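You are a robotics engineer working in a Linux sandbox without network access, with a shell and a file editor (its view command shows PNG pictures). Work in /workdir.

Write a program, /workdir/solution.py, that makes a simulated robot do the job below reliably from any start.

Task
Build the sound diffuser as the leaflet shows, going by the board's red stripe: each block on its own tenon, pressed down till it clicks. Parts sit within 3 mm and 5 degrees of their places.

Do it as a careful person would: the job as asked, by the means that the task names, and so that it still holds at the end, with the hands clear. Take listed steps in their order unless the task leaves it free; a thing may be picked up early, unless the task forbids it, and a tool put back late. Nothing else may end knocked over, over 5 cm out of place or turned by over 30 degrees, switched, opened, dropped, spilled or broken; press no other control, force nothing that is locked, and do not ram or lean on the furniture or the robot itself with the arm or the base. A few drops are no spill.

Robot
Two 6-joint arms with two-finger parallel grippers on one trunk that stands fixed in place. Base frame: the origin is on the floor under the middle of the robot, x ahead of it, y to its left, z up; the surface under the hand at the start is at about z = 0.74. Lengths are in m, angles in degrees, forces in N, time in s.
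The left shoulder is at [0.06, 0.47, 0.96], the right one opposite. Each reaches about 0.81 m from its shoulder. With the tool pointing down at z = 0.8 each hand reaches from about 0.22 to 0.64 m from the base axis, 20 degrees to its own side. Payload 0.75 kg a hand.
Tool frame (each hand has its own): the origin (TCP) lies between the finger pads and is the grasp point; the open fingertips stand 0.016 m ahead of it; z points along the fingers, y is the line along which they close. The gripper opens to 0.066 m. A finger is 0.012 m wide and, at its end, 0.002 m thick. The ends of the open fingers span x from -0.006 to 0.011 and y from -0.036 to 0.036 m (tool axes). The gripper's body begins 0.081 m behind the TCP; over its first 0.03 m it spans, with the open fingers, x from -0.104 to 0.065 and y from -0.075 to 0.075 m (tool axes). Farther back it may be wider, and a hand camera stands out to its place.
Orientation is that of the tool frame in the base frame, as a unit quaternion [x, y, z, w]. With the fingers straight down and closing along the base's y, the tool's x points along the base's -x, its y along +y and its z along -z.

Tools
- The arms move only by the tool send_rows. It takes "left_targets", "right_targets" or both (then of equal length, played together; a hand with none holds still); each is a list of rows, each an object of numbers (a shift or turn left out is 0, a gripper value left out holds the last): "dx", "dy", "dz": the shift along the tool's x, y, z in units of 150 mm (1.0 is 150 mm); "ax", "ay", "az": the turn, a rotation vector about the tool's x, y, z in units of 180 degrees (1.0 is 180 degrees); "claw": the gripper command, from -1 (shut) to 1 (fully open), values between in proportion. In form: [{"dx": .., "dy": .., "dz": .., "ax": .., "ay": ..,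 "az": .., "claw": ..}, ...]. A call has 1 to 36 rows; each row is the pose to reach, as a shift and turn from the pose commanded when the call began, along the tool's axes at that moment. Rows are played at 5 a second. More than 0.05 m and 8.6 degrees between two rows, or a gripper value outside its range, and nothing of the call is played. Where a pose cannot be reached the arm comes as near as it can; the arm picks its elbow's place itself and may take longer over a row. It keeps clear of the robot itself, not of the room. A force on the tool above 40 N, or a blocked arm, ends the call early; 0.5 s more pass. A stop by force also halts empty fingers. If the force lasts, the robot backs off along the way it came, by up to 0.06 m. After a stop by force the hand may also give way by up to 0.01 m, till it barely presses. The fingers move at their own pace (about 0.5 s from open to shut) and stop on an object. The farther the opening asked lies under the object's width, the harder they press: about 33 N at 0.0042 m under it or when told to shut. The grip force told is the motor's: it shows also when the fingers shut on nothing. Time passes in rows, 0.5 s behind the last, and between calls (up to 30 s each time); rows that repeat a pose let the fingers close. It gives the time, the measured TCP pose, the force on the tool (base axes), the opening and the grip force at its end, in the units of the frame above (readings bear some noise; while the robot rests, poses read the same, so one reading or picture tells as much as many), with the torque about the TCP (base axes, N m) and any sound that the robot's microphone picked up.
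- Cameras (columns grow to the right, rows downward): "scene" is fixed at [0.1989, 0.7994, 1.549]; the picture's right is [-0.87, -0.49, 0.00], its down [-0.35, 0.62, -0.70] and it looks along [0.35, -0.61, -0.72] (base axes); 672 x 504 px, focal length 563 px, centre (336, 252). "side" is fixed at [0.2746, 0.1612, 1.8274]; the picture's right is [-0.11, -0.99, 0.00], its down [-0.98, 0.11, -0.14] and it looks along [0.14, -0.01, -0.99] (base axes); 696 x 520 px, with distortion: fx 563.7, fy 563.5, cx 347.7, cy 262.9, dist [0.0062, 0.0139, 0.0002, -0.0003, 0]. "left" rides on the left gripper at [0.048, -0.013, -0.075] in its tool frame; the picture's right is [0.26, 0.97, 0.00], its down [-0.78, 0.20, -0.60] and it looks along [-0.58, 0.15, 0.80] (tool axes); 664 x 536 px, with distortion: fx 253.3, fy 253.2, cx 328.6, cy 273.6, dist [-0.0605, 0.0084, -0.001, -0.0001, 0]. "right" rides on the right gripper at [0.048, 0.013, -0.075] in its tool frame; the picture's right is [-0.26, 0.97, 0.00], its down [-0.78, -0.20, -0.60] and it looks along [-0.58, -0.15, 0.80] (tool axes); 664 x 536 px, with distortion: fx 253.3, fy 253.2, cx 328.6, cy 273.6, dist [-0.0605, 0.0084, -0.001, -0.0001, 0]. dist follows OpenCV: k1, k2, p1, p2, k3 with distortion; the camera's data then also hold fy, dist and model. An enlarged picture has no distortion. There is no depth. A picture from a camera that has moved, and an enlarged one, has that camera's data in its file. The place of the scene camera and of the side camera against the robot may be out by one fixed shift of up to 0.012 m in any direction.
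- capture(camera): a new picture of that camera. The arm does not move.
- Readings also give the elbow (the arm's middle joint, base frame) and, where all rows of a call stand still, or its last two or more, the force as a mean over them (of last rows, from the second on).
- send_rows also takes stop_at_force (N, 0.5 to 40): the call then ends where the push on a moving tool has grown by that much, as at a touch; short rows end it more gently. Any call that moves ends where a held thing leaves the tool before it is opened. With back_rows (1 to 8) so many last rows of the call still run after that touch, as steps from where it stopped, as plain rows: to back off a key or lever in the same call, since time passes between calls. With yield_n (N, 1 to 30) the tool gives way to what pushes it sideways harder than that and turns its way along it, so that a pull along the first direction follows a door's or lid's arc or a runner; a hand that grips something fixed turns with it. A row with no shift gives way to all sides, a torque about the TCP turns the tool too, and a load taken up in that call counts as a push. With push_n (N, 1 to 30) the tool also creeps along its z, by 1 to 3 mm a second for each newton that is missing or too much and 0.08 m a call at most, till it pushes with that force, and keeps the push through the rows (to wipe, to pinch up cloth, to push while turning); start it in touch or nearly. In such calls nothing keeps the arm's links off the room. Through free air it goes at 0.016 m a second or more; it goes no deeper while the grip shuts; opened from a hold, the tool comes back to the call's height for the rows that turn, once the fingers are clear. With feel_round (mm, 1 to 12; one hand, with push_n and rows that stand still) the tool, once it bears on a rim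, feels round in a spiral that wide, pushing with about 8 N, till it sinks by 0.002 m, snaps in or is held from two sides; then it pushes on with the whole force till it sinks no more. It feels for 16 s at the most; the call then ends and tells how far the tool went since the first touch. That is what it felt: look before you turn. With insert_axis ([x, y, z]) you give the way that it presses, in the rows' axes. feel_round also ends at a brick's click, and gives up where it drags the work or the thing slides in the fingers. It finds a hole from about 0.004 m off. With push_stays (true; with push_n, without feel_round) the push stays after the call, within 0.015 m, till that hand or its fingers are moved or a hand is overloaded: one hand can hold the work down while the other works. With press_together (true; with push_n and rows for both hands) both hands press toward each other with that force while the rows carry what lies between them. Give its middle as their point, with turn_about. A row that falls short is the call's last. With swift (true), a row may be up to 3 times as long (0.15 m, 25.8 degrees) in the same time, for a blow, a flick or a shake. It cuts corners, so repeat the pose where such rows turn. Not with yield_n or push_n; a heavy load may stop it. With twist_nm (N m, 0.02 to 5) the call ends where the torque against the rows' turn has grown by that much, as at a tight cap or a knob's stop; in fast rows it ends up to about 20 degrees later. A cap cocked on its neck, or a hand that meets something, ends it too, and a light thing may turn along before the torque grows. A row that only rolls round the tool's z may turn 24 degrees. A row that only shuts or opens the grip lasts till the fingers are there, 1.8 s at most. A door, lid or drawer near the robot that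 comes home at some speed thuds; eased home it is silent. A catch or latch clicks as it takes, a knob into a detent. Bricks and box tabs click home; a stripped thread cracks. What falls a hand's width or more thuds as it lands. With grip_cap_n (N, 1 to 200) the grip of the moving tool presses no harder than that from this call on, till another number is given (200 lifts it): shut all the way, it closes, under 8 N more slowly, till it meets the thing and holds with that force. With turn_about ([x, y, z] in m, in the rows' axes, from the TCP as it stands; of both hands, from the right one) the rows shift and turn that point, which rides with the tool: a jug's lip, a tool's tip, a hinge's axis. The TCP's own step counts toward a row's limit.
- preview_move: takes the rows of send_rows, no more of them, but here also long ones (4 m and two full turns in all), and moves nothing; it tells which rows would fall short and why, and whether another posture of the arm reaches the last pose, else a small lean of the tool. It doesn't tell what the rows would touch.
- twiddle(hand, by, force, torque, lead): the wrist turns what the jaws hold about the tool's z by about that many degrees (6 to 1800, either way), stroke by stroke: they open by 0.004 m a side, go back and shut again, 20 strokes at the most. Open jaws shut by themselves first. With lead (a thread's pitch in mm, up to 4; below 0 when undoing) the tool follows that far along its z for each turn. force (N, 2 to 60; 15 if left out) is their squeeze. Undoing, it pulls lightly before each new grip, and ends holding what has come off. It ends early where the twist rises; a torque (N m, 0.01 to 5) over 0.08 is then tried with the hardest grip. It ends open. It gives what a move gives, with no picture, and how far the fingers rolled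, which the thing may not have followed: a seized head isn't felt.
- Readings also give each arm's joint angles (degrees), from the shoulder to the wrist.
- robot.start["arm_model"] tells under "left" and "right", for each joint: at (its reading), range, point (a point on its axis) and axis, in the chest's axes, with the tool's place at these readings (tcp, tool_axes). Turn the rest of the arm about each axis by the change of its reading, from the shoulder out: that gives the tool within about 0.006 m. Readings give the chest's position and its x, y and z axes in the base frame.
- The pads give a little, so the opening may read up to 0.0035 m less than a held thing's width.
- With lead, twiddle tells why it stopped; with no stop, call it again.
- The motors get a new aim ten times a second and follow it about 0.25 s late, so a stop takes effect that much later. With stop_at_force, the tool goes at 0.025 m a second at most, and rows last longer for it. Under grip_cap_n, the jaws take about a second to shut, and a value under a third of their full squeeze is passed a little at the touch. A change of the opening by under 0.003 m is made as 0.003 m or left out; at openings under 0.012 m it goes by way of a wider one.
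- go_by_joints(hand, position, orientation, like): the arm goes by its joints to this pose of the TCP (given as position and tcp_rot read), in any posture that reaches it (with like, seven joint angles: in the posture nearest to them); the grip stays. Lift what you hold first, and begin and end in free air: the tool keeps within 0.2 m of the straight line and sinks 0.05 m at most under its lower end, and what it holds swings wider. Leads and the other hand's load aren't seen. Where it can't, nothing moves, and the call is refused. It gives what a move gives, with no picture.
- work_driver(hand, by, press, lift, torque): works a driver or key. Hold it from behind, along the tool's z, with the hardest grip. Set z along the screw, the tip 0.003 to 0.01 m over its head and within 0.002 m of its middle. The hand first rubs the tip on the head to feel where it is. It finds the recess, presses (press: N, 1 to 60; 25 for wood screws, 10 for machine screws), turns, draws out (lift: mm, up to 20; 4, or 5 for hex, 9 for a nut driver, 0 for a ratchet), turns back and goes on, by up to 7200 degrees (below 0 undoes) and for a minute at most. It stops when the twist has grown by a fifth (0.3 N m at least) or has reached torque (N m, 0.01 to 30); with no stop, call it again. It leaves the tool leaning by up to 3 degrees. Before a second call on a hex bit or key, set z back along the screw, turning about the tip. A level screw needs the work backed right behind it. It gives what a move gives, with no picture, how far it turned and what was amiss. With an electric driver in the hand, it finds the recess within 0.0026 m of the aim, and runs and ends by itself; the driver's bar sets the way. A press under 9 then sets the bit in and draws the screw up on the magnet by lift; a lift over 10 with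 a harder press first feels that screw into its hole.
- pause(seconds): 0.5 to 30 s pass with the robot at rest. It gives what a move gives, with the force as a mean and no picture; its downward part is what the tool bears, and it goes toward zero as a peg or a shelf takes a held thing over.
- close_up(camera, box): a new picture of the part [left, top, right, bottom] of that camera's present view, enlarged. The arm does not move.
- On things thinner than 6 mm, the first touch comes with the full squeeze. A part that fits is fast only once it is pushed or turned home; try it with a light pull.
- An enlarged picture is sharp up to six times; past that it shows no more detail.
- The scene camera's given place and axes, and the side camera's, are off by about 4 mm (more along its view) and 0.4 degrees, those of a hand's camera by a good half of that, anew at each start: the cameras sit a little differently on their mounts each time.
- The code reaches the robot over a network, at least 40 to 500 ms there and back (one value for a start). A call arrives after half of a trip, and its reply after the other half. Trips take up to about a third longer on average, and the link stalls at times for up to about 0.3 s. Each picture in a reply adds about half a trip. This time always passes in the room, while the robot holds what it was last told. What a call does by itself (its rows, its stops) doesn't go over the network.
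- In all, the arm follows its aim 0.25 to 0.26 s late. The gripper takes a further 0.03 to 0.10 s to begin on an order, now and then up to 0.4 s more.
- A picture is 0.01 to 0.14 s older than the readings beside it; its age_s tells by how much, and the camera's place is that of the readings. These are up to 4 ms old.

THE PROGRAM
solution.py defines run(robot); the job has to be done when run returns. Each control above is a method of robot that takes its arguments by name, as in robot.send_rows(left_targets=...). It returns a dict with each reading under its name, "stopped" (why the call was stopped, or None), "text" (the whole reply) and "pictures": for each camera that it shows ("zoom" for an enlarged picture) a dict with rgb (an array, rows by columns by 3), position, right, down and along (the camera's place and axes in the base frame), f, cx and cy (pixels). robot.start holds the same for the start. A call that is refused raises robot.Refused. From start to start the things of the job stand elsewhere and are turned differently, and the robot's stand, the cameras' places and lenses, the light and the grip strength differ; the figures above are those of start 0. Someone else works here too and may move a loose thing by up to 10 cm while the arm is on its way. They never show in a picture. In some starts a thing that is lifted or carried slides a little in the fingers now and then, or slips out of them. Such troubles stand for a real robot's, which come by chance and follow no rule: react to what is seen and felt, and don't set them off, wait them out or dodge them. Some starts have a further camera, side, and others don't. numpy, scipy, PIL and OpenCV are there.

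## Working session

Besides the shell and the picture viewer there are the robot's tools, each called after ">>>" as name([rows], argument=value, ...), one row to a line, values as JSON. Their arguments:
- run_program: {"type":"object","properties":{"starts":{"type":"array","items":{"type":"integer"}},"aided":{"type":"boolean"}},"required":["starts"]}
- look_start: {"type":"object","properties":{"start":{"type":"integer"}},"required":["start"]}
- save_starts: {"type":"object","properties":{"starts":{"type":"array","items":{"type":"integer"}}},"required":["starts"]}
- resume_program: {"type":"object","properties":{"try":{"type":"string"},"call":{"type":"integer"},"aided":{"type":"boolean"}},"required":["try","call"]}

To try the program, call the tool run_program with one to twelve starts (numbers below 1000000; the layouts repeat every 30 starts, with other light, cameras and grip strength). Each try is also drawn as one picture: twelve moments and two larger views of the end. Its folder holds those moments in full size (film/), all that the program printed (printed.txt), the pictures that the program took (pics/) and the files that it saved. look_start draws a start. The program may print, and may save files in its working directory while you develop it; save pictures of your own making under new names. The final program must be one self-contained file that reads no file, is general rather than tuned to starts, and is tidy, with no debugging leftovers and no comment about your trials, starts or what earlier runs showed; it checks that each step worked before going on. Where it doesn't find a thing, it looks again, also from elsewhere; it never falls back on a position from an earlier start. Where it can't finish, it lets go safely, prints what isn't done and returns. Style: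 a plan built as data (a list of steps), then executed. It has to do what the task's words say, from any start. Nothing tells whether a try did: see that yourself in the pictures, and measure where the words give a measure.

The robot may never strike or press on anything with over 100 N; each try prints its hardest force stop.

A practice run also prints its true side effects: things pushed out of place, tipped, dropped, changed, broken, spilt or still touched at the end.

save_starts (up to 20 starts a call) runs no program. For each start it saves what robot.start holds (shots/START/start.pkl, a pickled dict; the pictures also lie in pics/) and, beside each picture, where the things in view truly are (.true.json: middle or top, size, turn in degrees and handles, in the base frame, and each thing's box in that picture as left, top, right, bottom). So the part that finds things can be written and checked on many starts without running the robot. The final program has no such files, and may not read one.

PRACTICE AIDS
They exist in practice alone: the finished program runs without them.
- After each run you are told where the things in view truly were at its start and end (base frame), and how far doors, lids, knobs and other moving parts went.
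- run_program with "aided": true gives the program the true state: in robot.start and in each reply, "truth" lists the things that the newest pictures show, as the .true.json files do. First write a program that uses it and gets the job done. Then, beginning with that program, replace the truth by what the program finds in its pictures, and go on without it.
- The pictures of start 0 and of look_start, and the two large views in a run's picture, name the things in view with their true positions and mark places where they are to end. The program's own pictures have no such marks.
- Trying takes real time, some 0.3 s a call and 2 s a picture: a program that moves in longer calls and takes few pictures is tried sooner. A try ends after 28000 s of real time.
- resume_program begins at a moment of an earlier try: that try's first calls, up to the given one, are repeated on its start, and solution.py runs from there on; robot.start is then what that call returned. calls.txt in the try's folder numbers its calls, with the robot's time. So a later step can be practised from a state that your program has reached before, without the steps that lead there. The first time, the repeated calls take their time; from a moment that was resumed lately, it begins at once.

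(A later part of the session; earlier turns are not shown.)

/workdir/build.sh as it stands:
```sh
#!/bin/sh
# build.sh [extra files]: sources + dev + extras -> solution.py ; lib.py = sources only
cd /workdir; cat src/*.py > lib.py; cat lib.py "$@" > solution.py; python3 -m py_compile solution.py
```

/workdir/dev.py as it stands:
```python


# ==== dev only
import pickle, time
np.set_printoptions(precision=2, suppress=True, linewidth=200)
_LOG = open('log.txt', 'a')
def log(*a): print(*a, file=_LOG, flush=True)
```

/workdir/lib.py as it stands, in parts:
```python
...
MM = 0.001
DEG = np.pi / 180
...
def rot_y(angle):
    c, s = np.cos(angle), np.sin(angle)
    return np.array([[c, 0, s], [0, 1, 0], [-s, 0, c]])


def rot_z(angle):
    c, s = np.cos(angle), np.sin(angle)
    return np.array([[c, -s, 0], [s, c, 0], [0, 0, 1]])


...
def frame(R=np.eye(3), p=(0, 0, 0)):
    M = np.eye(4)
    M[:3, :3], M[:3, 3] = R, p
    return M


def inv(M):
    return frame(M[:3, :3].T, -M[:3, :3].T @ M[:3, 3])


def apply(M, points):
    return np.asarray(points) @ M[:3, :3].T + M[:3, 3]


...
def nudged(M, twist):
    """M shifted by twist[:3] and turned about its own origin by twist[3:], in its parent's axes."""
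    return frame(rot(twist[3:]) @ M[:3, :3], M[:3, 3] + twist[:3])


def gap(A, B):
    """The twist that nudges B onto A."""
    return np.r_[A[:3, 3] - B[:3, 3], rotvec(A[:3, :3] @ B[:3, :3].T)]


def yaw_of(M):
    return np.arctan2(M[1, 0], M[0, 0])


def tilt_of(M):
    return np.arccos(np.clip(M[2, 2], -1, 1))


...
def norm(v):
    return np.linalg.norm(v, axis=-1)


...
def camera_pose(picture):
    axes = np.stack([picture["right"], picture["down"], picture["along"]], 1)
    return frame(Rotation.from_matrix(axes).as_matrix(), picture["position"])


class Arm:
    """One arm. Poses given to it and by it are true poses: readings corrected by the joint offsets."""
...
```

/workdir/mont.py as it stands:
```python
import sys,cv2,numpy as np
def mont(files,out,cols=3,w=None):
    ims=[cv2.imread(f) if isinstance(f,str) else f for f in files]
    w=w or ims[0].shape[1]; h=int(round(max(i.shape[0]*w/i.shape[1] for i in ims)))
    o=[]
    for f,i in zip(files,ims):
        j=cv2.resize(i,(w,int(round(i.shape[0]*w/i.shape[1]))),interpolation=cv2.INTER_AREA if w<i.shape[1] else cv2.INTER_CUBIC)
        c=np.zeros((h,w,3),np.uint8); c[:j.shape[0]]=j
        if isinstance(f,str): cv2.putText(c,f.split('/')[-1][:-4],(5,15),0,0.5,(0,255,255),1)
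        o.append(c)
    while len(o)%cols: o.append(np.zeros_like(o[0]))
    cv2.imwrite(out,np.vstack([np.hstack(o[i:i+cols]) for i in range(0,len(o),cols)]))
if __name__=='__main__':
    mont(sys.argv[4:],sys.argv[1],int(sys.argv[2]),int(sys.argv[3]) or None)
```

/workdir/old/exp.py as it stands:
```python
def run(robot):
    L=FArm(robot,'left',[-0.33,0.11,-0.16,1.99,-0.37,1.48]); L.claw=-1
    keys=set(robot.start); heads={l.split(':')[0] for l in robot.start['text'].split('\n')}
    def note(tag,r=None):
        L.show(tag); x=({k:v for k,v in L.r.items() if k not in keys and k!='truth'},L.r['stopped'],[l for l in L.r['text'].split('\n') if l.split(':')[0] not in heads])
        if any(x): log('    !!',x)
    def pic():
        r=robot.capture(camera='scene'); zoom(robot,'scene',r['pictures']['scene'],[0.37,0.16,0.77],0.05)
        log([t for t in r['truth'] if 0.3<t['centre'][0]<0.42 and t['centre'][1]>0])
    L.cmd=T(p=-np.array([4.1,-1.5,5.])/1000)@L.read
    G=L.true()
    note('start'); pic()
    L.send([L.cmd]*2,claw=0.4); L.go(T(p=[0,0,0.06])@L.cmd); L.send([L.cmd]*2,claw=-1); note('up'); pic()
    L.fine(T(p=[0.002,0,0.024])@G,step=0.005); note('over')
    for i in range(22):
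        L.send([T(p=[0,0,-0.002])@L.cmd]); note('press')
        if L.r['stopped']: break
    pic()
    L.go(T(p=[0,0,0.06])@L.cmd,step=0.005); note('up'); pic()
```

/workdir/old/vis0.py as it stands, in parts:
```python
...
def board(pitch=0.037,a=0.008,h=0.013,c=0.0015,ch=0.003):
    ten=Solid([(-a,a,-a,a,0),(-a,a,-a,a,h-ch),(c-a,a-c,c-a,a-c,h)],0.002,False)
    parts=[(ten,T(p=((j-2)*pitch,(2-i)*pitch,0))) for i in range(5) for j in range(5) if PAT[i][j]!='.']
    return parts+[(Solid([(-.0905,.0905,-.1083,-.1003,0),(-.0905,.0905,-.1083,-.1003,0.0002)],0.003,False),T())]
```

View /workdir/view/m.png

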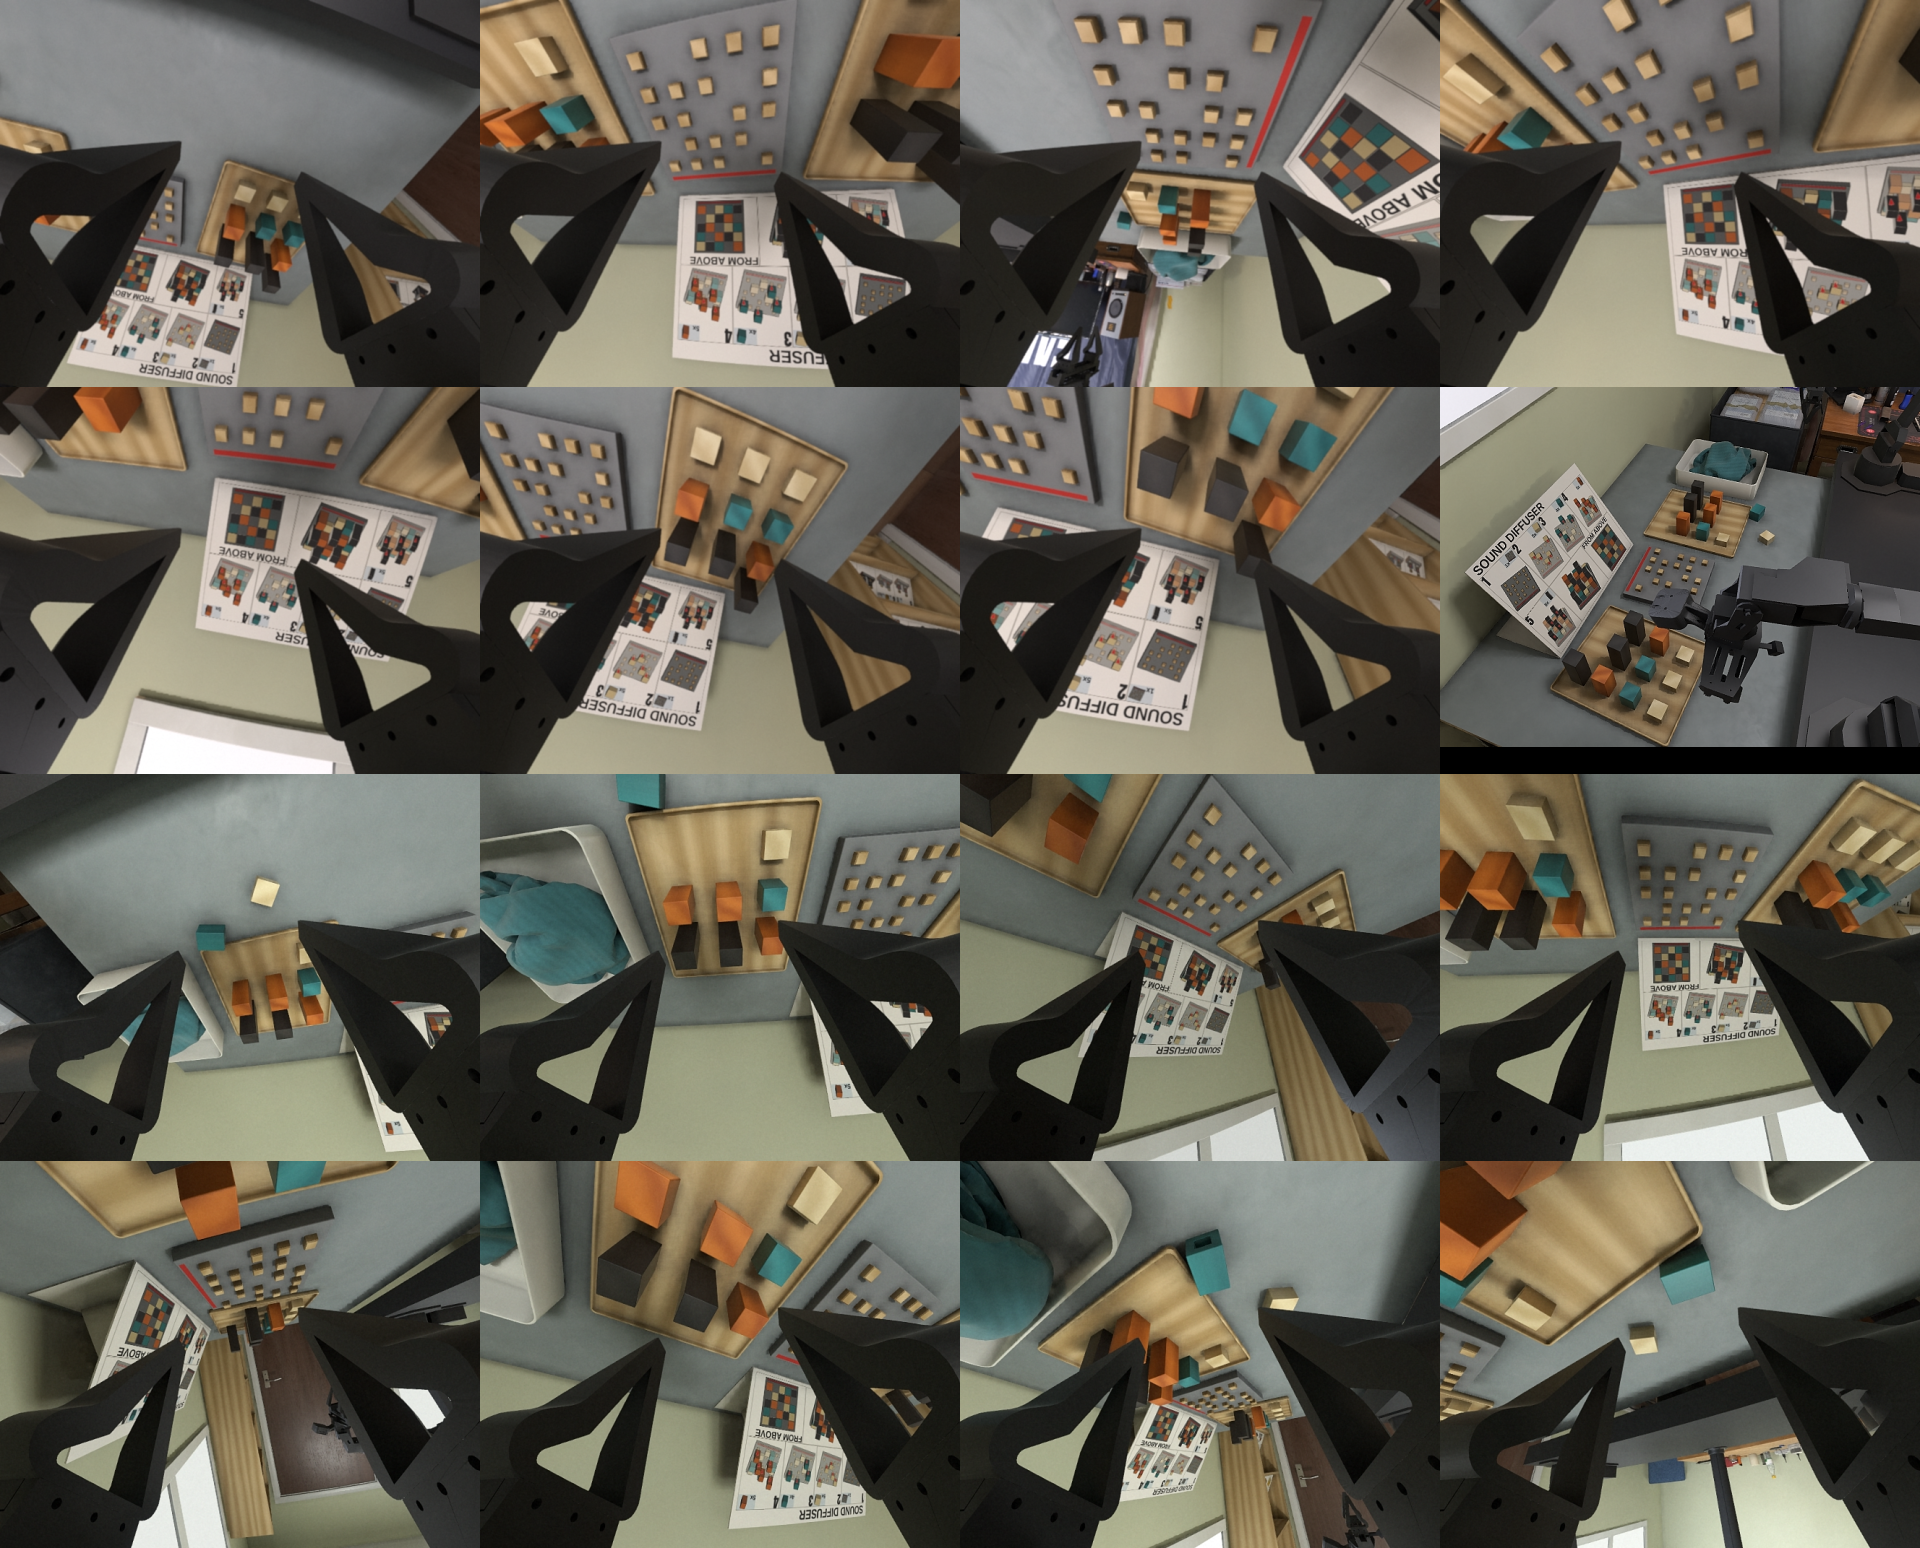

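```bash
cd /workdir
cat > src/30_things.py <<'EOF'


# ---------------------------------------------------------------- the things

TABLE = 740 * MM
TRAY_FLOOR = TABLE + 4 * MM
TRAY_RIM = TABLE + 14 * MM
BOARD_TOP = TABLE + 22 * MM
WORKSPACE = np.array([[0.20, -0.45], [0.74, 0.80]])

SIDE = 35 * MM
PITCH = 37 * MM
TENON_SIDE, TENON_HEIGHT = 16 * MM, 11 * MM
HEIGHTS = {"cream": 24 * MM, "teal": 48 * MM, "orange": 72 * MM, "black": 96 * MM}  # in the leaflet's order
CELLS = list(itertools.product(range(5), range(5)))  # (row, column); the stripe runs along row 4
CORNERS = np.array(list(itertools.product((-1, 1), repeat=3)))


@dataclass(eq=False)
class Box:
    pose: np.ndarray  # of its middle
    half: np.ndarray

    def corners(self):
        return apply(self.pose, CORNERS * self.half)


def standing_box(pose, x, y, z):
    """The box that spans these (low, high) ranges in the given frame."""
    spans = np.array([x, y, z])
    return Box(pose @ frame(p=spans.mean(1)), np.diff(spans)[:, 0] / 2)


def edges_of(rings, rounding=0.0, creases=False, spacing=2 * MM):
    """Points on the edges of a solid made of stacked rectangles (half x, half y, z).

    A row holds the point, its edge's direction, the two faces' normals, and (rounding, creases, spacing).
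    """
    V = np.array([[(-x, -y, z), (x, -y, z), (x, y, z), (-x, y, z)] for x, y, z in rings])
    sides = np.cross(np.roll(V, -1, 1)[:-1] - V[:-1], V[1:] - V[:-1])
    N = np.vstack([[[(0, 0, -1)] * 4], sides / norm(sides)[..., None], [[(0, 0, 1)] * 4]])
    lines = [(V[i, j], V[i, (j + 1) % 4], N[i, j], N[i + 1, j]) for i in range(len(V)) for j in range(4)]
    lines += [(V[i - 1, j], V[i, j], N[i, j], N[i, j - 1]) for i in range(1, len(V)) for j in range(4)]
    rows = []
    for a, b, one, other in lines:
        count = int(norm(b - a) / spacing)
        for t in np.arange(1, count) / max(count, 1):
            rows.append((a + (b - a) * t, (b - a) / norm(b - a), one, other, (rounding, creases, spacing)))
    return np.array(rows)


def block_edges(height, rounding=0.8 * MM):
    x, z = SIDE / 2 - rounding, height / 2 - rounding
    return edges_of([(x, x, -z), (x, x, z)], rounding, True, 2.5 * MM)


def shifted(edges, p):
    return edges + np.vstack([p, np.zeros((4, 3))])


BLOCK_EDGES = {kind: block_edges(height) for kind, height in HEIGHTS.items()}
TENON_EDGES = edges_of(np.array([(8, 8, 0), (8, 8, 8.8), (6.5, 6.5, 11)]) * MM)
STRIPE_MIDDLE = np.array([0, -104.3, 0]) * MM
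STRIPE_EDGES = shifted(edges_of(np.array([(90.5, 4, 0), (90.5, 4, 0.2)]) * MM, spacing=3 * MM), STRIPE_MIDDLE)


@dataclass(eq=False)
class Block:
    """Its pose is that of its middle, with z pointing from the socket end to the plain end."""

    kind: str
    pose: np.ndarray
    ends_known: bool = False

    @property
    def height(self):
        return HEIGHTS[self.kind]

    @property
    def at(self):
        return self.pose[:3, 3]

    @property
    def upright(self):
        return tilt_of(self.pose) < 20 * DEG

    def box(self):
        return Box(self.pose, np.array([SIDE, SIDE, self.height]) / 2)


@dataclass(eq=False)
class Board:
    """Its pose is that of the middle cell on its top face, with y pointing away from the stripe."""

    pose: np.ndarray
    pattern: dict  # cell: kind of block
    filled: set = field(default_factory=set)

    @staticmethod
    def spot(cell, z=0.0):
        return np.array([(cell[1] - 2) * PITCH, (2 - cell[0]) * PITCH, z])

    def seat(self, cell):
        """The block of this cell as it stands when it is home."""
        kind = self.pattern[cell]
        return Block(kind, self.pose @ frame(p=self.spot(cell, HEIGHTS[kind] / 2)), True)

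    def slab(self):
        return standing_box(self.pose, (-0.1, 0.1), (-0.112, 0.1), (TABLE - BOARD_TOP, 0))

    def part(self, cell):
        if cell in self.filled:
            return self.seat(cell).box()
        span = (-TENON_SIDE / 2, TENON_SIDE / 2)
        return standing_box(self.pose @ frame(p=self.spot(cell)), span, span, (0, TENON_HEIGHT))

    def parts(self, but=None):
        return [self.part(cell) for cell in self.pattern if cell != but]

    def edges(self):
        rows = [STRIPE_EDGES]
        for cell, kind in self.pattern.items():
            if cell in self.filled:
                rows.append(shifted(BLOCK_EDGES[kind], self.spot(cell, HEIGHTS[kind] / 2)))
            else:
                rows.append(shifted(TENON_EDGES, self.spot(cell)))
        return np.vstack(rows)


# A finger as cross-sections in tool axes: z, x from, x to, and y from, y to beyond half the opening.
FINGER = np.array([(16, -1.5, 9.5, 0, 2.5), (-35, -21, 20, 4, 24), (-52, -27, 28, 6, 29), (-76, -22, 22, 6, 29)]) * MM


def finger_corners(opening, sign):
    return np.array([(x, sign * (opening / 2 + y), z) for z, *s in FINGER for x in s[:2] for y in s[2:]])
EOF
cat > src/40_view.py <<'EOF'


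# ---------------------------------------------------------------- pictures


def ramp(x, zero, one):
    return np.clip((x - zero) / (one - zero), 0, 1)


def tones(rgb):
    """Log brightness, warmth (red against blue) and greenness of each pixel."""
    mix = np.array([[1 / 3, 1 / 3, 1 / 3], [1, 0, -1], [-0.5, 1, -0.5]])
    return cv2.transform(cv2.log(cv2.GaussianBlur(rgb.astype(np.float32), (0, 0), 0.7) + 12), mix)


def sample(image, pixels, outside=None):
    """The image's values at these pixels, which may come in any shape."""
    flat = pixels.reshape(-1, 2).astype(np.float32)
    rows = np.vstack([flat, np.zeros((-len(flat) % 256 or 256, 2), np.float32)]).reshape(-1, 256, 2)
    border = cv2.BORDER_REPLICATE if outside is None else cv2.BORDER_CONSTANT
    values = cv2.remap(image, rows, None, cv2.INTER_LINEAR, borderMode=border, borderValue=outside or 0)
    return values.reshape(-1, *image.shape[2:])[: len(flat)].reshape(*pixels.shape[:-1], *image.shape[2:])


def hidden(eye, points, boxes, grown=0.0):
    """Which of the points lie behind one of the boxes."""
    out = np.zeros(len(points), bool)
    for box in boxes:
        R, half = box.pose[:3, :3], box.half + grown
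        start, rays = (eye - box.pose[:3, 3]) @ R, (points - eye) @ R + 1e-12
        a, b = (-half - start) / rays, (half - start) / rays
        near, far = np.minimum(a, b).T, np.maximum(a, b).T
        enter = np.maximum(np.maximum(near[0], near[1]), np.maximum(near[2], 0))
        out |= enter < np.minimum(np.minimum(far[0], far[1]), np.minimum(far[2], 1))
    return out


class View:
    """An undistorted picture with its camera's pose, its colours taken relative to the table's."""

    def __init__(self, picture, pose=None, covers=()):
        rgb, self.f = picture["rgb"], picture["f"]
        self.centre = np.array([picture["cx"], picture["cy"]]) - 0.5
        if "dist" in picture:
            K = np.array([[self.f, 0, self.centre[0]], [0, self.f, self.centre[1]], [0, 0, 1]])
            lens = K.copy()
            lens[1, 1] = picture["fy"]
            rgb = cv2.undistort(rgb, lens, np.array(picture["dist"]), None, K)
        self.rgb = rgb
        self.pose = camera_pose(picture) if pose is None else pose
        self.clear = np.zeros(rgb.shape[:2], np.float32)
        self.clear[3:-3, 3:-3] = 1
        for points in covers:
            self.cover(self.clear, points, 0, 7)
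        self.tone = tones(rgb)
        self.tone -= self.table_tone()

    @property
    def eye(self):
        return self.pose[:3, 3]

    def pixels(self, points):
        C = apply(inv(self.pose), points)
        return C[..., :2] / np.maximum(C[..., 2:], 4 * MM) * self.f + self.centre

    def on_level(self, pixels, z):
        rays = np.concatenate([(pixels - self.centre) / self.f, np.ones_like(pixels[..., :1])], -1) @ self.pose[:3, :3].T
        return self.eye + rays * (z - self.eye[2]) / np.minimum(rays[..., 2:], -1e-3)

    def cover(self, image, points, value, rim=0):
        hull = cv2.convexHull(np.round(self.pixels(points) * 4).astype(np.int32))
        cv2.fillConvexPoly(image, hull, value, shift=2)
        if rim:
            cv2.polylines(image, [hull], True, value, rim, shift=2)

    def sees(self, points):
        return sample(self.clear, self.pixels(points), 0) > 0.99

    def table_tone(self):
        """The commonest bright, nearly grey tone where the table should be."""
        pixels = np.argwhere(self.clear[::6, ::6])[:, ::-1] * 6.0
        ground = self.on_level(pixels, TABLE)[:, :2]
        inside = np.all((ground > WORKSPACE[0]) & (ground < WORKSPACE[1]), axis=1)
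        tone = sample(self.tone, pixels[inside] if inside.sum() > 200 else pixels)
        grey = tone[(abs(tone[:, 1] + 0.1) < 0.35) & (tone[:, 0] > 3.9)]
        grey = grey if len(grey) > 20 else tone
        return np.array([np.percentile(grey[:, 0], 65), np.percentile(grey[:, 1], 40), np.median(grey[:, 2])], np.float32)

    def likeness(self, name):
        """From 0 to 1 for each pixel: how well it suits the named colour."""
        light, warm, green = cv2.split(self.tone)
        if name == "red":
            return ramp(warm, 0.45, 0.7) * ramp(green + 0.25 * warm, 0.0, -0.12)
        if name == "wood":
            return ramp(warm, 0.3, 0.5) * ramp(green, -0.06, 0.0)


# ---------------------------------------------------------------- fitting models to edges

EDGE_WEIGHTS = np.array([1.0, 2.0, 2.5], np.float32)


@dataclass
class Fit:
    pose: np.ndarray
    information: np.ndarray  # about a nudge of the pose
    support: float  # the share of the edges in view that were found
    seen: float  # their length in pixels


def edges_in_view(view, edges, pose, own, others):
    """The edge rows that the camera should see, and their points in the model's frame."""
    point, along, one, other, extra = edges.transpose(1, 0, 2)
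    sight = apply(inv(pose), view.eye) - point
    sight /= norm(sight)[:, None]
    a, b = (sight * one).sum(1), (sight * other).sum(1)
    outline = a * b < 0
    out = np.where(outline[:, None], np.cross(along, sight), one + other)
    out *= (np.sign((out * (one + other)).sum(1)) / (norm(out) + 1e-9))[:, None]
    point = point + out * extra[:, :1]
    keep = np.flatnonzero(outline | ((np.minimum(a, b) > 0.12) & (extra[:, 1] > 0)))
    keep = keep[view.sees(apply(pose, point[keep]))]
    keep = keep[~hidden(view.eye, apply(pose, point[keep]), others, 1.5 * MM)]
    eye = apply(inv(pose), view.eye)
    lifted = point[keep] + sight[keep] * 4 * MM + out[keep] * 0.5 * MM
    keep = keep[~hidden(eye, lifted, own, -0.3 * MM)]
    return edges[keep], point[keep]


def fit(view, edges, guess, spread, others=(), own=(), reach=4.0, light=1.0):
    """Draws a model onto the picture's edges, from the guess, which is off by about spread.

    others are boxes that may hide it, own its own boxes in its frame; reach is the search width in pixels.
    """
    pose, stiffness = guess, np.diag(np.array(spread, float) ** -2)
    widths = [*np.geomspace(reach, 0.8, int(3 + 2 * np.log2(reach))), 0.8]
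    for turn, width in enumerate(widths):
        if turn % 3 == 0:
            rows, points = edges_in_view(view, edges, pose, own, others)
            if len(rows) < 8:
                return Fit(guess, np.zeros((6, 6)), 0.0, 0.0)
        P = apply(pose, points)
        pixels = view.pixels(P)
        step = view.pixels(P + rows[:, 1] @ pose[:3, :3].T * rows[:, 4, 2:]) - pixels
        normal = step[:, ::-1] * (1, -1) / (norm(step)[:, None] + 1e-9)
        offsets = np.arange(-int(2.5 * width) - 4, int(2.5 * width) + 5)
        profile = sample(view.tone, pixels[:, None] + offsets[:, None] * normal[:, None])
        edge = norm((profile[:, 2:] - profile[:, :-2]) * EDGE_WEIGHTS * (light, 1, 1))
        before, middle, after = edge[:, :-2], edge[:, 1:-1], edge[:, 2:]
        peak = (middle >= after) & (middle > before)
        place = np.where(peak, offsets[2:-2] + 0.5 * (before - after) / np.minimum(before - 2 * middle + after, -1e-9), 0)
        vote = peak * middle**2 / (middle**2 + 0.15**2) * np.exp(-0.5 * (place / width) ** 2)
        total = vote.sum(1)
        miss, length = (vote * place).sum(1) / (total + 1e-9), np.minimum(norm(step), 4)
        weight = total / (total + 0.2) * length / 3 / max(1.0, width / 2) ** 2
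        C = apply(inv(view.pose), P)
        slope = np.c_[normal, -(normal * C[:, :2]).sum(1) / C[:, 2]] * view.f / C[:, 2:] @ view.pose[:3, :3].T
        J = np.c_[slope, np.cross(P - pose[:3, 3], slope)]
        information = J.T @ (J * weight[:, None])
        pose = nudged(pose, np.linalg.solve(information + stiffness, J.T @ (weight * miss) + stiffness @ gap(guess, pose)))
    return Fit(pose, information, float(np.minimum(total, 1) @ length / length.sum()), float(length.sum()))


def spread(xy, z, tilt, yaw):
    return np.array([xy * MM, xy * MM, z * MM, tilt * DEG, tilt * DEG, yaw * DEG])
EOF
cat > src/50_board.py <<'EOF'


# ---------------------------------------------------------------- finding the board


def level_grid(z, step, area=WORKSPACE):
    x, y = np.meshgrid(*(np.arange(a, b, step) for a, b in area.T), indexing="ij")
    return np.dstack([x, y, np.full_like(x, z)])


def search_board(view, board):
    """The board's rough pose anywhere on the table, and how well the picture's colours bear it out."""
    step, border = 4 * MM, 40
    marks = [("red", STRIPE_MIDDLE + (x, 0, 0), 1.0) for x in np.linspace(-0.08, 0.08, 7)]
    for cell in CELLS:
        if cell in board.filled:
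            marks.append((board.pattern[cell], board.spot(cell, HEIGHTS[board.pattern[cell]]), 1.0))
        else:
            marks.append(("wood", board.spot(cell, TENON_HEIGHT), 1.0 if cell in board.pattern else -1.0))
        if max(cell) < 4 and not board.filled:
            marks.append(("wood", board.spot(np.add(cell, 0.5), TENON_HEIGHT), -1.0))
    maps = {}
    for name, z in {(name, p[2]) for name, p, _ in marks}:
        likeness = sample(view.likeness(name) * view.clear, view.pixels(level_grid(BOARD_TOP + z, step)), 0)
        if name == "red":
            likeness = cv2.dilate(likeness, np.ones((3, 3)))
        maps[name, z] = np.pad(cv2.GaussianBlur(likeness, (0, 0), 0.8), border)
    rows, columns = np.subtract(maps["red", 0].shape, 2 * border)
    best = (-np.inf, None)
    for yaw in np.arange(-180, 180, 4) * DEG:
        score = np.zeros((rows, columns), np.float32)
        for name, p, weight in marks:
            i, j = np.round((rot_z(yaw) @ p)[:2] / step).astype(int) + border
            score += weight * maps[name, p[2]][i : i + rows, j : j + columns]
        if score.max() > best[0]:
            xy = WORKSPACE[0] + step * np.array(np.unravel_index(score.argmax(), score.shape))
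            best = (score.max(), frame(rot_z(yaw), (*xy, BOARD_TOP)))
    return best[1], best[0] / sum(weight for _, _, weight in marks if weight > 0)


def fit_board(view, board, guess, doubt, others=(), reach=4.0):
    own = Board(np.eye(4), board.pattern, board.filled).parts()
    return fit(view, board.edges(), guess, doubt, others, own, reach, light=1.0 if board.filled else 0.3)


# ---------------------------------------------------------------- calibrating an arm


def level(M, z):
    return frame(rot_z(yaw_of(M)), (M[0, 3], M[1, 3], z))


def calibrate(arm, sights, board_pose, board_doubt):
    """Sets the arm's joint offsets and camera mount so that its sights of the board agree.

    A sight is (joint readings, the camera pose assumed for it, its Fit). Returns the board's pose and the misfit.
    """
    doubt = np.r_[np.array([0.4, 0.8, 0.8, 2, 2, 2]) * DEG, [2 * MM] * 3, [0.25 * DEG] * 3, board_doubt]
    measured = []
    for q, camera, found in sights:
        lever = np.eye(6)
        lever[:3, 3:] = np.cross(np.eye(3), found.pose[:3, 3] - camera[:3, 3]).T
        noise = np.linalg.inv(found.information + np.eye(6)) + lever @ np.diag(spread(0.4, 0.4, 0.1, 0.1) ** 2) @ lever.T
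        measured.append((q, inv(camera) @ found.pose, np.linalg.inv(np.linalg.cholesky(noise))))

    def unpack(x):
        x = x * doubt
        return x[:6], nudged(arm.mount_as_told, x[6:12]), nudged(board_pose, np.r_[x[12:14], 0, 0, 0, x[14]])

    def misses(x):
        offsets, mount, pose = unpack(x)
        return np.concatenate([x] + [W @ gap(arm.links.pose(q + offsets) @ mount @ Z, pose) for q, Z, W in measured])

    x = np.zeros(len(doubt))
    for _ in range(3):
        here = misses(x)
        J = np.array([misses(x + 1e-4 * unit) - here for unit in np.eye(len(x))]).T / 1e-4
        x -= np.linalg.lstsq(J, here, rcond=None)[0]
    arm.offsets, arm.mount, pose = unpack(x)
    return pose, float(np.sqrt(np.mean(misses(x)[len(x) :] ** 2)))
EOF
cat > offline.py <<'EOF'
import sys,pickle,glob,time; sys.path.insert(0,'/workdir')
from lib import *
from mont import mont
np.set_printoptions(precision=2, suppress=True, linewidth=200)
PAT={(i,j):dict(C='cream',T='teal',O='orange',K='black')[c] for i,r in enumerate(['O.TKC','CKO.T','TC.OK','.OKC.','KTC.O']) for j,c in enumerate(r) if c!='.'}
KIND=dict(low='cream',short='teal',medium='orange',tall='black')
class Fake:
    def __init__(s,start): s.start=start
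def true_board(tr):
    t=[t for t in tr if 'board' in t['name']][0]; return frame(rot_z(t['yaw']*DEG),(*t['centre'][:2],BOARD_TOP))@frame(p=(0,.006,0))
def true_blocks(tr):
    return [Block(KIND[t['name'].split()[0]],frame(rot_z(t['yaw']*DEG)@(rot_y(np.pi/2) if t['tilt']>45 else np.eye(3)),t['centre'])) for t in tr if 'block' in t['name']]
def mkview(a,r):
    M=a.links.pose(r['q']+a.offsets); return View(r['pic'],M@a.mount,[apply(M,finger_corners(r['w'],s)) for s in(-1,1)])
def canvas(v,k=2):
    im=cv2.resize(v.rgb[...,::-1],None,fx=k,fy=k,interpolation=cv2.INTER_CUBIC); c=cv2.resize(v.clear,None,fx=k,fy=k); im[c<.5]=im[c<.5]//2+np.uint8([60,0,60]); return im
def dots(im,v,edges,pose,own=(),others=(),col=(0,255,0),k=2):
    _,P=edges_in_view(v,edges,pose,own,others)
    for u in (v.pixels(apply(pose,P))+.5)*k-.5: cv2.circle(im,(int(u[0]*16),int(u[1]*16)),10,col,-1,cv2.LINE_AA,4)
    return im
def calibrated(f,show=None,verbose=False):
    d=pickle.load(open(f,'rb')); A={s:Arm(Fake(d['start']),s) for s in('left','right')}; TB=true_board(d['truth']); board=Board(None,PAT)
    for s,a in A.items():
        sights=[]
        for r in d['rec']:
            if r['side']!=s or r['tag']!='board': continue
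            v=mkview(a,r); t=time.time(); g,sc=search_board(v,board); t1=time.time(); F=fit_board(v,board,g,spread(10,10,4,4),reach=5); t2=time.time()
            if verbose: print(s,'search %.2f'%sc,gap(g,TB)/spread(1,1,1,1),'fit %.2f %d'%(F.support,F.seen),gap(F.pose,TB)/spread(1,1,1,1),'%.2f %.2f'%(t1-t,t2-t1))
            if show is not None: show.append(dots(canvas(v),v,board.edges(),F.pose,Board(np.eye(4),PAT).parts())[:700])
            if F.support<.4: continue
            sights.append((r['q'],v.pose,F))
            P,m=calibrate(a,sights,level(F.pose,BOARD_TOP) if s=='left' else board.pose,[.05,.05,.2] if s=='left' else [.002,.002,.3*DEG])
            if s=='left': board.pose=P
        if verbose: print('  cal',a.offsets/DEG,gap(a.mount,a.mount_as_told)/spread(1,1,1,1),'misfit %.2f'%m,(gap(P,TB)/spread(1,1,1,1))[[0,1,5]])
    return d,A,board
EOF
./build.sh dev.py exp.py; cat > /tmp/a.py <<'EOF'
exec(open('/workdir/offline.py').read())
show=[]
for f in sorted(glob.glob('runs/014*/rec.pkl')): calibrated(f,show,True)
mont(show[:6],'view/m.png',2,900)
EOF
python3 /tmp/a.py
```

```text
left search 0.79 [-2.   10.21  0.    0.    0.    0.  ] fit 0.81 1579 [-0.67 10.59  1.33  2.26  1.22  1.22] 0.11 0.03
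left search 0.70 [10.    2.21  0.    0.    0.    4.  ] fit 0.77 1801 [10.4  -6.01 -4.45  0.08  0.08  1.8 ] 0.10 0.02
left search 0.73 [ 2.   -5.79  0.    0.    0.    0.  ] fit 0.81 1657 [ 1.58 -6.99  0.23 -0.03 -0.08 -0.71] 0.10 0.02
  cal [-0.01 -0.37  0.36 -1.47 -1.75  1.81] [-0.47 -1.39  3.67  0.16 -0.07  0.05] misfit 1.39 [ 2.66 -6.91 -0.7 ]
right search 0.90 [-6.   -1.79  0.    0.    0.    0.  ] fit 0.88 1182 [-5.34  0.68  3.64  0.77  1.72  0.01] 0.10 0.02
right search 0.85 [ 6.   -5.79  0.    0.    0.    0.  ] fit 0.84 1139 [ 4.36 -3.74  4.74  0.02 -0.15 -0.5 ] 0.10 0.02
right search 0.83 [  2.   -25.79   0.     0.     0.     0.  ] fit 0.34 1025 [  3.28 -18.74  -3.62   3.15   0.59   0.25] 0.11 0.02
  cal [-0.1   0.15  0.35 -1.2  -0.8  -0.29] [ 2.66  1.44  1.11  0.38 -0.26 -0.01] misfit 0.88 [ 5.21 -5.19 -0.4 ]
left search 0.78 [-0.23 -7.35  0.    0.    0.    2.  ] fit 0.82 1548 [-1.83 -7.21  7.65 -2.31  0.29  1.62] 0.10 0.02
left search 0.67 [3.77 4.65 0.   0.   0.   2.  ] fit 0.81 1644 [ 2.66  5.62 -1.45 -0.19 -0.11  0.63] 0.10 0.02
left search 0.75 [3.77 8.65 0.   0.   0.   2.  ] fit 0.79 1795 [ 2.69  6.7  -1.33  0.   -0.33  1.21] 0.10 0.02
left search 0.72 [-4.23  8.65  0.    0.    0.    2.  ] fit 0.83 1703 [-0.68  6.76  0.47  0.08  0.18  0.39] 0.10 0.02
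  cal [0.   0.03 0.3  2.06 0.67 0.5 ] [ 0.17  0.56  3.92 -0.02 -0.17 -0.  ] misfit 1.02 [-0.78  7.13  0.59]
right search 0.77 [-12.23 -15.35   0.     0.     0.    -2.  ] fit 0.83 1112 [-4.54 -3.94 -4.43  0.61  2.86 -1.3 ] 0.10 0.02
right search 0.61 [-16.23   0.65   0.     0.     0.     2.  ] fit 0.33 1018 [-10.73   3.8   -2.05   0.97  -3.26   0.68] 0.10 0.02
  cal [ 0.66  0.24 -0.21 -1.39 -1.35 -1.9 ] [-1.37  1.44  0.74  0.06  0.04 -0.05] misfit 0.28 [-0.42  5.05  0.72]
left search 0.78 [-2.97 -1.63  0.    0.    0.    0.  ] fit 0.86 1551 [ 0.54 -4.65 -0.31 -0.56  0.22 -0.47] 0.10 0.02
left search 0.72 [5.03 2.37 0.   0.   0.   0.  ] fit 0.85 1624 [ 4.73  2.69 -0.59 -0.02 -0.84 -0.89] 0.09 0.02
left search 0.72 [1.03 2.37 0.   0.   0.   0.  ] fit 0.83 1765 [-0.74  0.45  0.47 -0.25 -0.56 -0.59] 0.10 0.02
left search 0.66 [-2.97  2.37  0.    0.    0.    0.  ] fit 0.86 1507 [ 0.54  0.72 -0.85  0.33  0.03 -1.28] 0.10 0.02
  cal [-0.    0.08  0.18  0.39  0.16 -0.04] [ 2.87  1.64 -2.83 -0.12 -0.12 -0.03] misfit 0.90 [-2.17  1.66 -0.53]
right search 0.28 [  21.03  -73.63    0.     -0.     -0.   -180.  ] fit 0.16 1181 [ 12.78 -82.7   10.19  -0.3    4.05 177.33] 0.12 0.02
  cal [0. 0. 0. 0. 0. 0.] [0. 0. 0. 0. 0. 0.] misfit 0.90 [-2.17  1.66 -0.53]
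left search 0.81 [ 1.02 -4.48  0.    0.    0.    3.  ] fit 0.84 1635 [ 0.74 -6.72  4.4  -1.6  -0.88  2.27] 0.10 0.02
left search 0.72 [-2.98 -0.48  0.    0.    0.    3.  ] fit 0.81 1703 [-2.94  1.54 -0.65  0.3  -0.59  1.79] 0.10 0.02
left search 0.66 [-6.98  3.52  0.    0.    0.   -1.  ] fit 0.79 1739 [-5.48  0.89  0.28 -0.27 -0.66  0.66] 0.10 0.02
left search 0.60 [-6.98  3.52  0.    0.    0.   -1.  ] fit 0.83 1492 [-5.94  1.11 -0.27 -0.08  0.41 -0.02] 0.10 0.02
  cal [-0.   -0.    0.57  0.62  1.24  2.63] [-1.13  1.56 -0.94  0.04 -0.14  0.02] misfit 0.71 [-7.38  1.99 -0.53]
right search 0.81 [ -6.98 -16.48   0.     0.     0.    -1.  ] fit 0.87 1093 [-0.28 -4.52 -4.94  0.39  1.34 -2.58] 0.10 0.02
right search 0.80 [-10.98  -0.48   0.     0.     0.    -1.  ] fit 0.83 1114 [-5.5   3.89  1.2   0.23 -0.3  -0.36] 0.10 0.02
  cal [ 0.46 -0.23 -0.14  0.21  0.02 -2.18] [-0.25  0.12 -0.23  0.17  0.   -0.04] misfit 0.29 [-6.23  1.78 -0.43]
```

View /workdir/view/m.png

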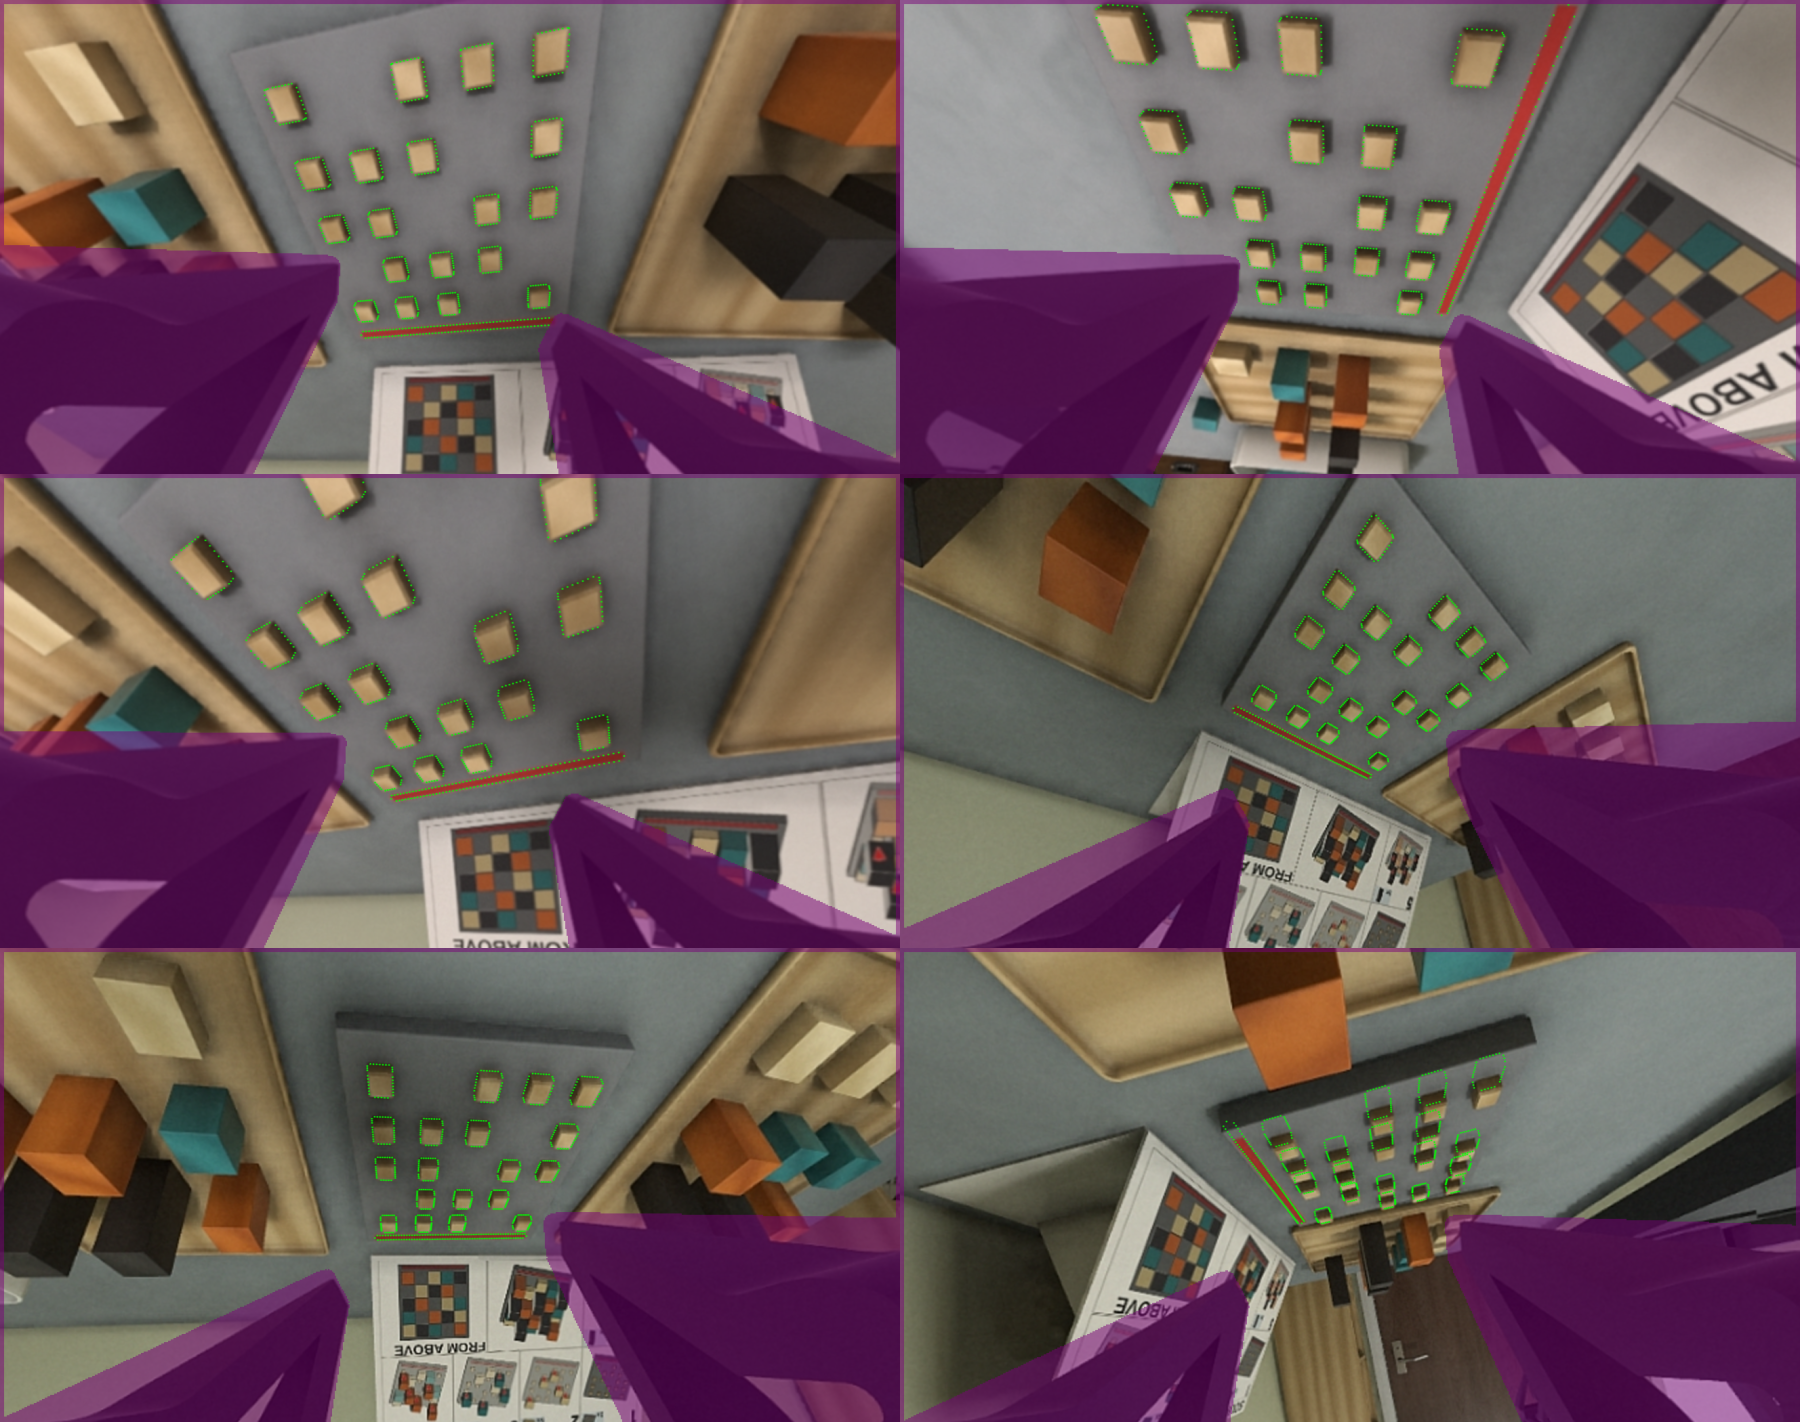

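```bash
cd /workdir && cat > /tmp/a.py <<'EOF'
exec(open('/workdir/offline.py').read())
from collections import defaultdict
S=defaultdict(list); E=[]
for f in sorted(glob.glob('runs/014*/rec.pkl')):
    d,A,board=calibrated(f); D=board.pose@inv(true_board(d['truth'])); tb=true_blocks(d['truth'])
    for b in tb: b.pose=D@b.pose
    for r in d['rec']:
        if r['tag'] not in('tray','strip'): continue
        v=mkview(A[r['side']],r)
        for b in tb:
            if not b.upright or not v.sees(b.box().corners()).all() or norm(b.at-v.eye)>.4: continue
            oth=[o.box() for o in tb if o is not b]
            F=fit(v,BLOCK_EDGES[b.kind],b.pose,spread(5,1,.5,3),oth,reach=5)
            if F.support<.55: print('low',f,r['side'],b.kind,b.at,F.support); continue
            E.append((b.kind,F.support,*(gap(F.pose,b.pose)/spread(1,1,1,1))))
            g=np.linspace(-.013,.013,6); P=apply(F.pose,[(x,y,b.height/2) for x in g for y in g]); S[b.kind,'top'].append(sample(v.tone,v.pixels(P)))
            for k in range(4):
                M=F.pose@frame(rot_z(k*np.pi/2)); P=apply(M,[(.0175,y,z) for y in g for z in np.linspace(-b.height/2+.004,b.height/2-.004,6)]); s=v.eye-P.mean(0)
                if s@M[:3,0]/norm(s)>.3: S[b.kind,'side'].append(sample(v.tone,v.pixels(P[~hidden(v.eye,P,oth,.004)])))
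            if b.kind=='cream' and b.at[2]>.755:
                P=apply(F.pose,[(x,y,-.012) for x in(-.028,0,.028) for y in(-.028,.028)]); P=P[~hidden(v.eye,P,oth+[b.box()],.004)&v.sees(P)]; S['wood','floor'].append(sample(v.tone,v.pixels(P)))
    for r in d['rec']:
        if r['tag']=='board' and r['side']=='left':
            v=mkview(A['left'],r)
            for n,P in (('tenon',[board.spot(c,.011) for c in PAT]),('board',[board.spot(c) for c in CELLS if c not in PAT]),('red',[STRIPE_MIDDLE+(x,0,0) for x in(-.07,0,.07)])):
                P=apply(board.pose,P); S[n,''].append(sample(v.tone,v.pixels(P[v.sees(P)])))
for k in sorted(S):
    X=np.vstack(S[k]); print('%-18s'%str(k),*[np.percentile(X[:,i],[1,10,50,90,99]) for i in range(3)])
for k in HEIGHTS: X=np.array([e[1:] for e in E if e[0]==k]); print(k,len(X),X.mean(0),X.std(0),X[:,0].min())
EOF
python3 /tmp/a.py
```

```text
low runs/014_start32/rec.pkl left cream [0.46 0.41 0.76] 0.5272402494812022
low runs/014_start37/rec.pkl right cream [0.47 0.13 0.76] 0.17367851515729973
low runs/014_start37/rec.pkl right teal [0.53 0.13 0.77] 0.2098366143795024
low runs/014_start37/rec.pkl right orange [0.53 0.06 0.78] 0.19929540802965043
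low runs/014_start37/rec.pkl right orange [ 0.53 -0.02  0.78] 0.11565864197934905
low runs/014_start37/rec.pkl right teal [0.53 0.13 0.77] 0.39447454977368834
low runs/014_start37/rec.pkl right orange [0.53 0.06 0.78] 0.14735381606429446
('black', 'side')  [-1.42 -1.34 -1.22 -1.08 -0.98] [0.18 0.21 0.26 0.43 0.47] [-0.02 -0.01  0.01  0.03  0.06]
('black', 'top')   [-0.71 -0.64 -0.53 -0.32 -0.28] [0.   0.02 0.07 0.09 0.13] [-0.05 -0.04 -0.03 -0.02 -0.01]
('board', '')      [-0.33 -0.19 -0.03  0.08  0.12] [-0.01  0.    0.01  0.03  0.05] [-0.02 -0.01 -0.01 -0.    0.01]
('cream', 'side')  [-0.9  -0.78 -0.56 -0.19 -0.08] [0.42 0.44 0.49 0.56 0.6 ] [0.04 0.05 0.06 0.08 0.09]
('cream', 'top')   [-0.14  0.09  0.33  0.45  0.52] [0.28 0.3  0.35 0.4  0.44] [0.03 0.03 0.05 0.06 0.07]
('orange', 'side') [-1.13 -0.99 -0.72 -0.4  -0.28] [0.81 0.95 1.19 1.38 1.48] [-0.03 -0.01  0.03  0.07  0.1 ]
('orange', 'top')  [-0.55 -0.39 -0.2  -0.05  0.  ] [0.62 0.96 1.09 1.22 1.27] [-0.12 -0.07 -0.    0.05  0.08]
('red', '')        [-0.71 -0.61 -0.38 -0.23 -0.2 ] [0.81 0.9  1.01 1.15 1.18] [-0.5  -0.49 -0.45 -0.42 -0.38]
('teal', 'side')   [-1.05 -0.99 -0.82 -0.49 -0.42] [-0.56 -0.42 -0.03  0.24  0.35] [0.07 0.1  0.14 0.23 0.29]
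('teal', 'top')    [-0.46 -0.36 -0.2  -0.07 -0.03] [-0.64 -0.59 -0.53 -0.44 -0.36] [0.16 0.19 0.25 0.27 0.29]
('tenon', '')      [-0.16 -0.02  0.15  0.32  0.39] [0.38 0.41 0.48 0.55 0.58] [0.04 0.05 0.06 0.08 0.09]
('wood', 'floor')  [-0.59 -0.42 -0.06  0.16  0.24] [0.41 0.44 0.49 0.54 0.58] [0.02 0.04 0.05 0.06 0.06]
cream 20 [ 0.68  0.9  -0.56 -0.41  0.01 -0.26  0.26] [0.08 2.55 2.2  0.63 0.25 0.13 0.52] 0.5532198492844204
teal 20 [ 0.75 -0.02  0.21 -0.87  0.56 -0.59  0.45] [0.09 2.51 2.17 0.57 0.5  0.31 0.69] 0.5570745200779832
orange 25 [ 0.74  1.49  0.79  0.12  0.08 -0.42 -0.01] [0.08 3.09 1.83 0.65 0.37 0.19 0.91] 0.5973196080853735
black 8 [ 0.79 -1.48  0.64 -1.51  0.48 -0.47  1.13] [0.05 1.95 2.11 0.5  0.28 0.29 1.02] 0.7300933241995808
```

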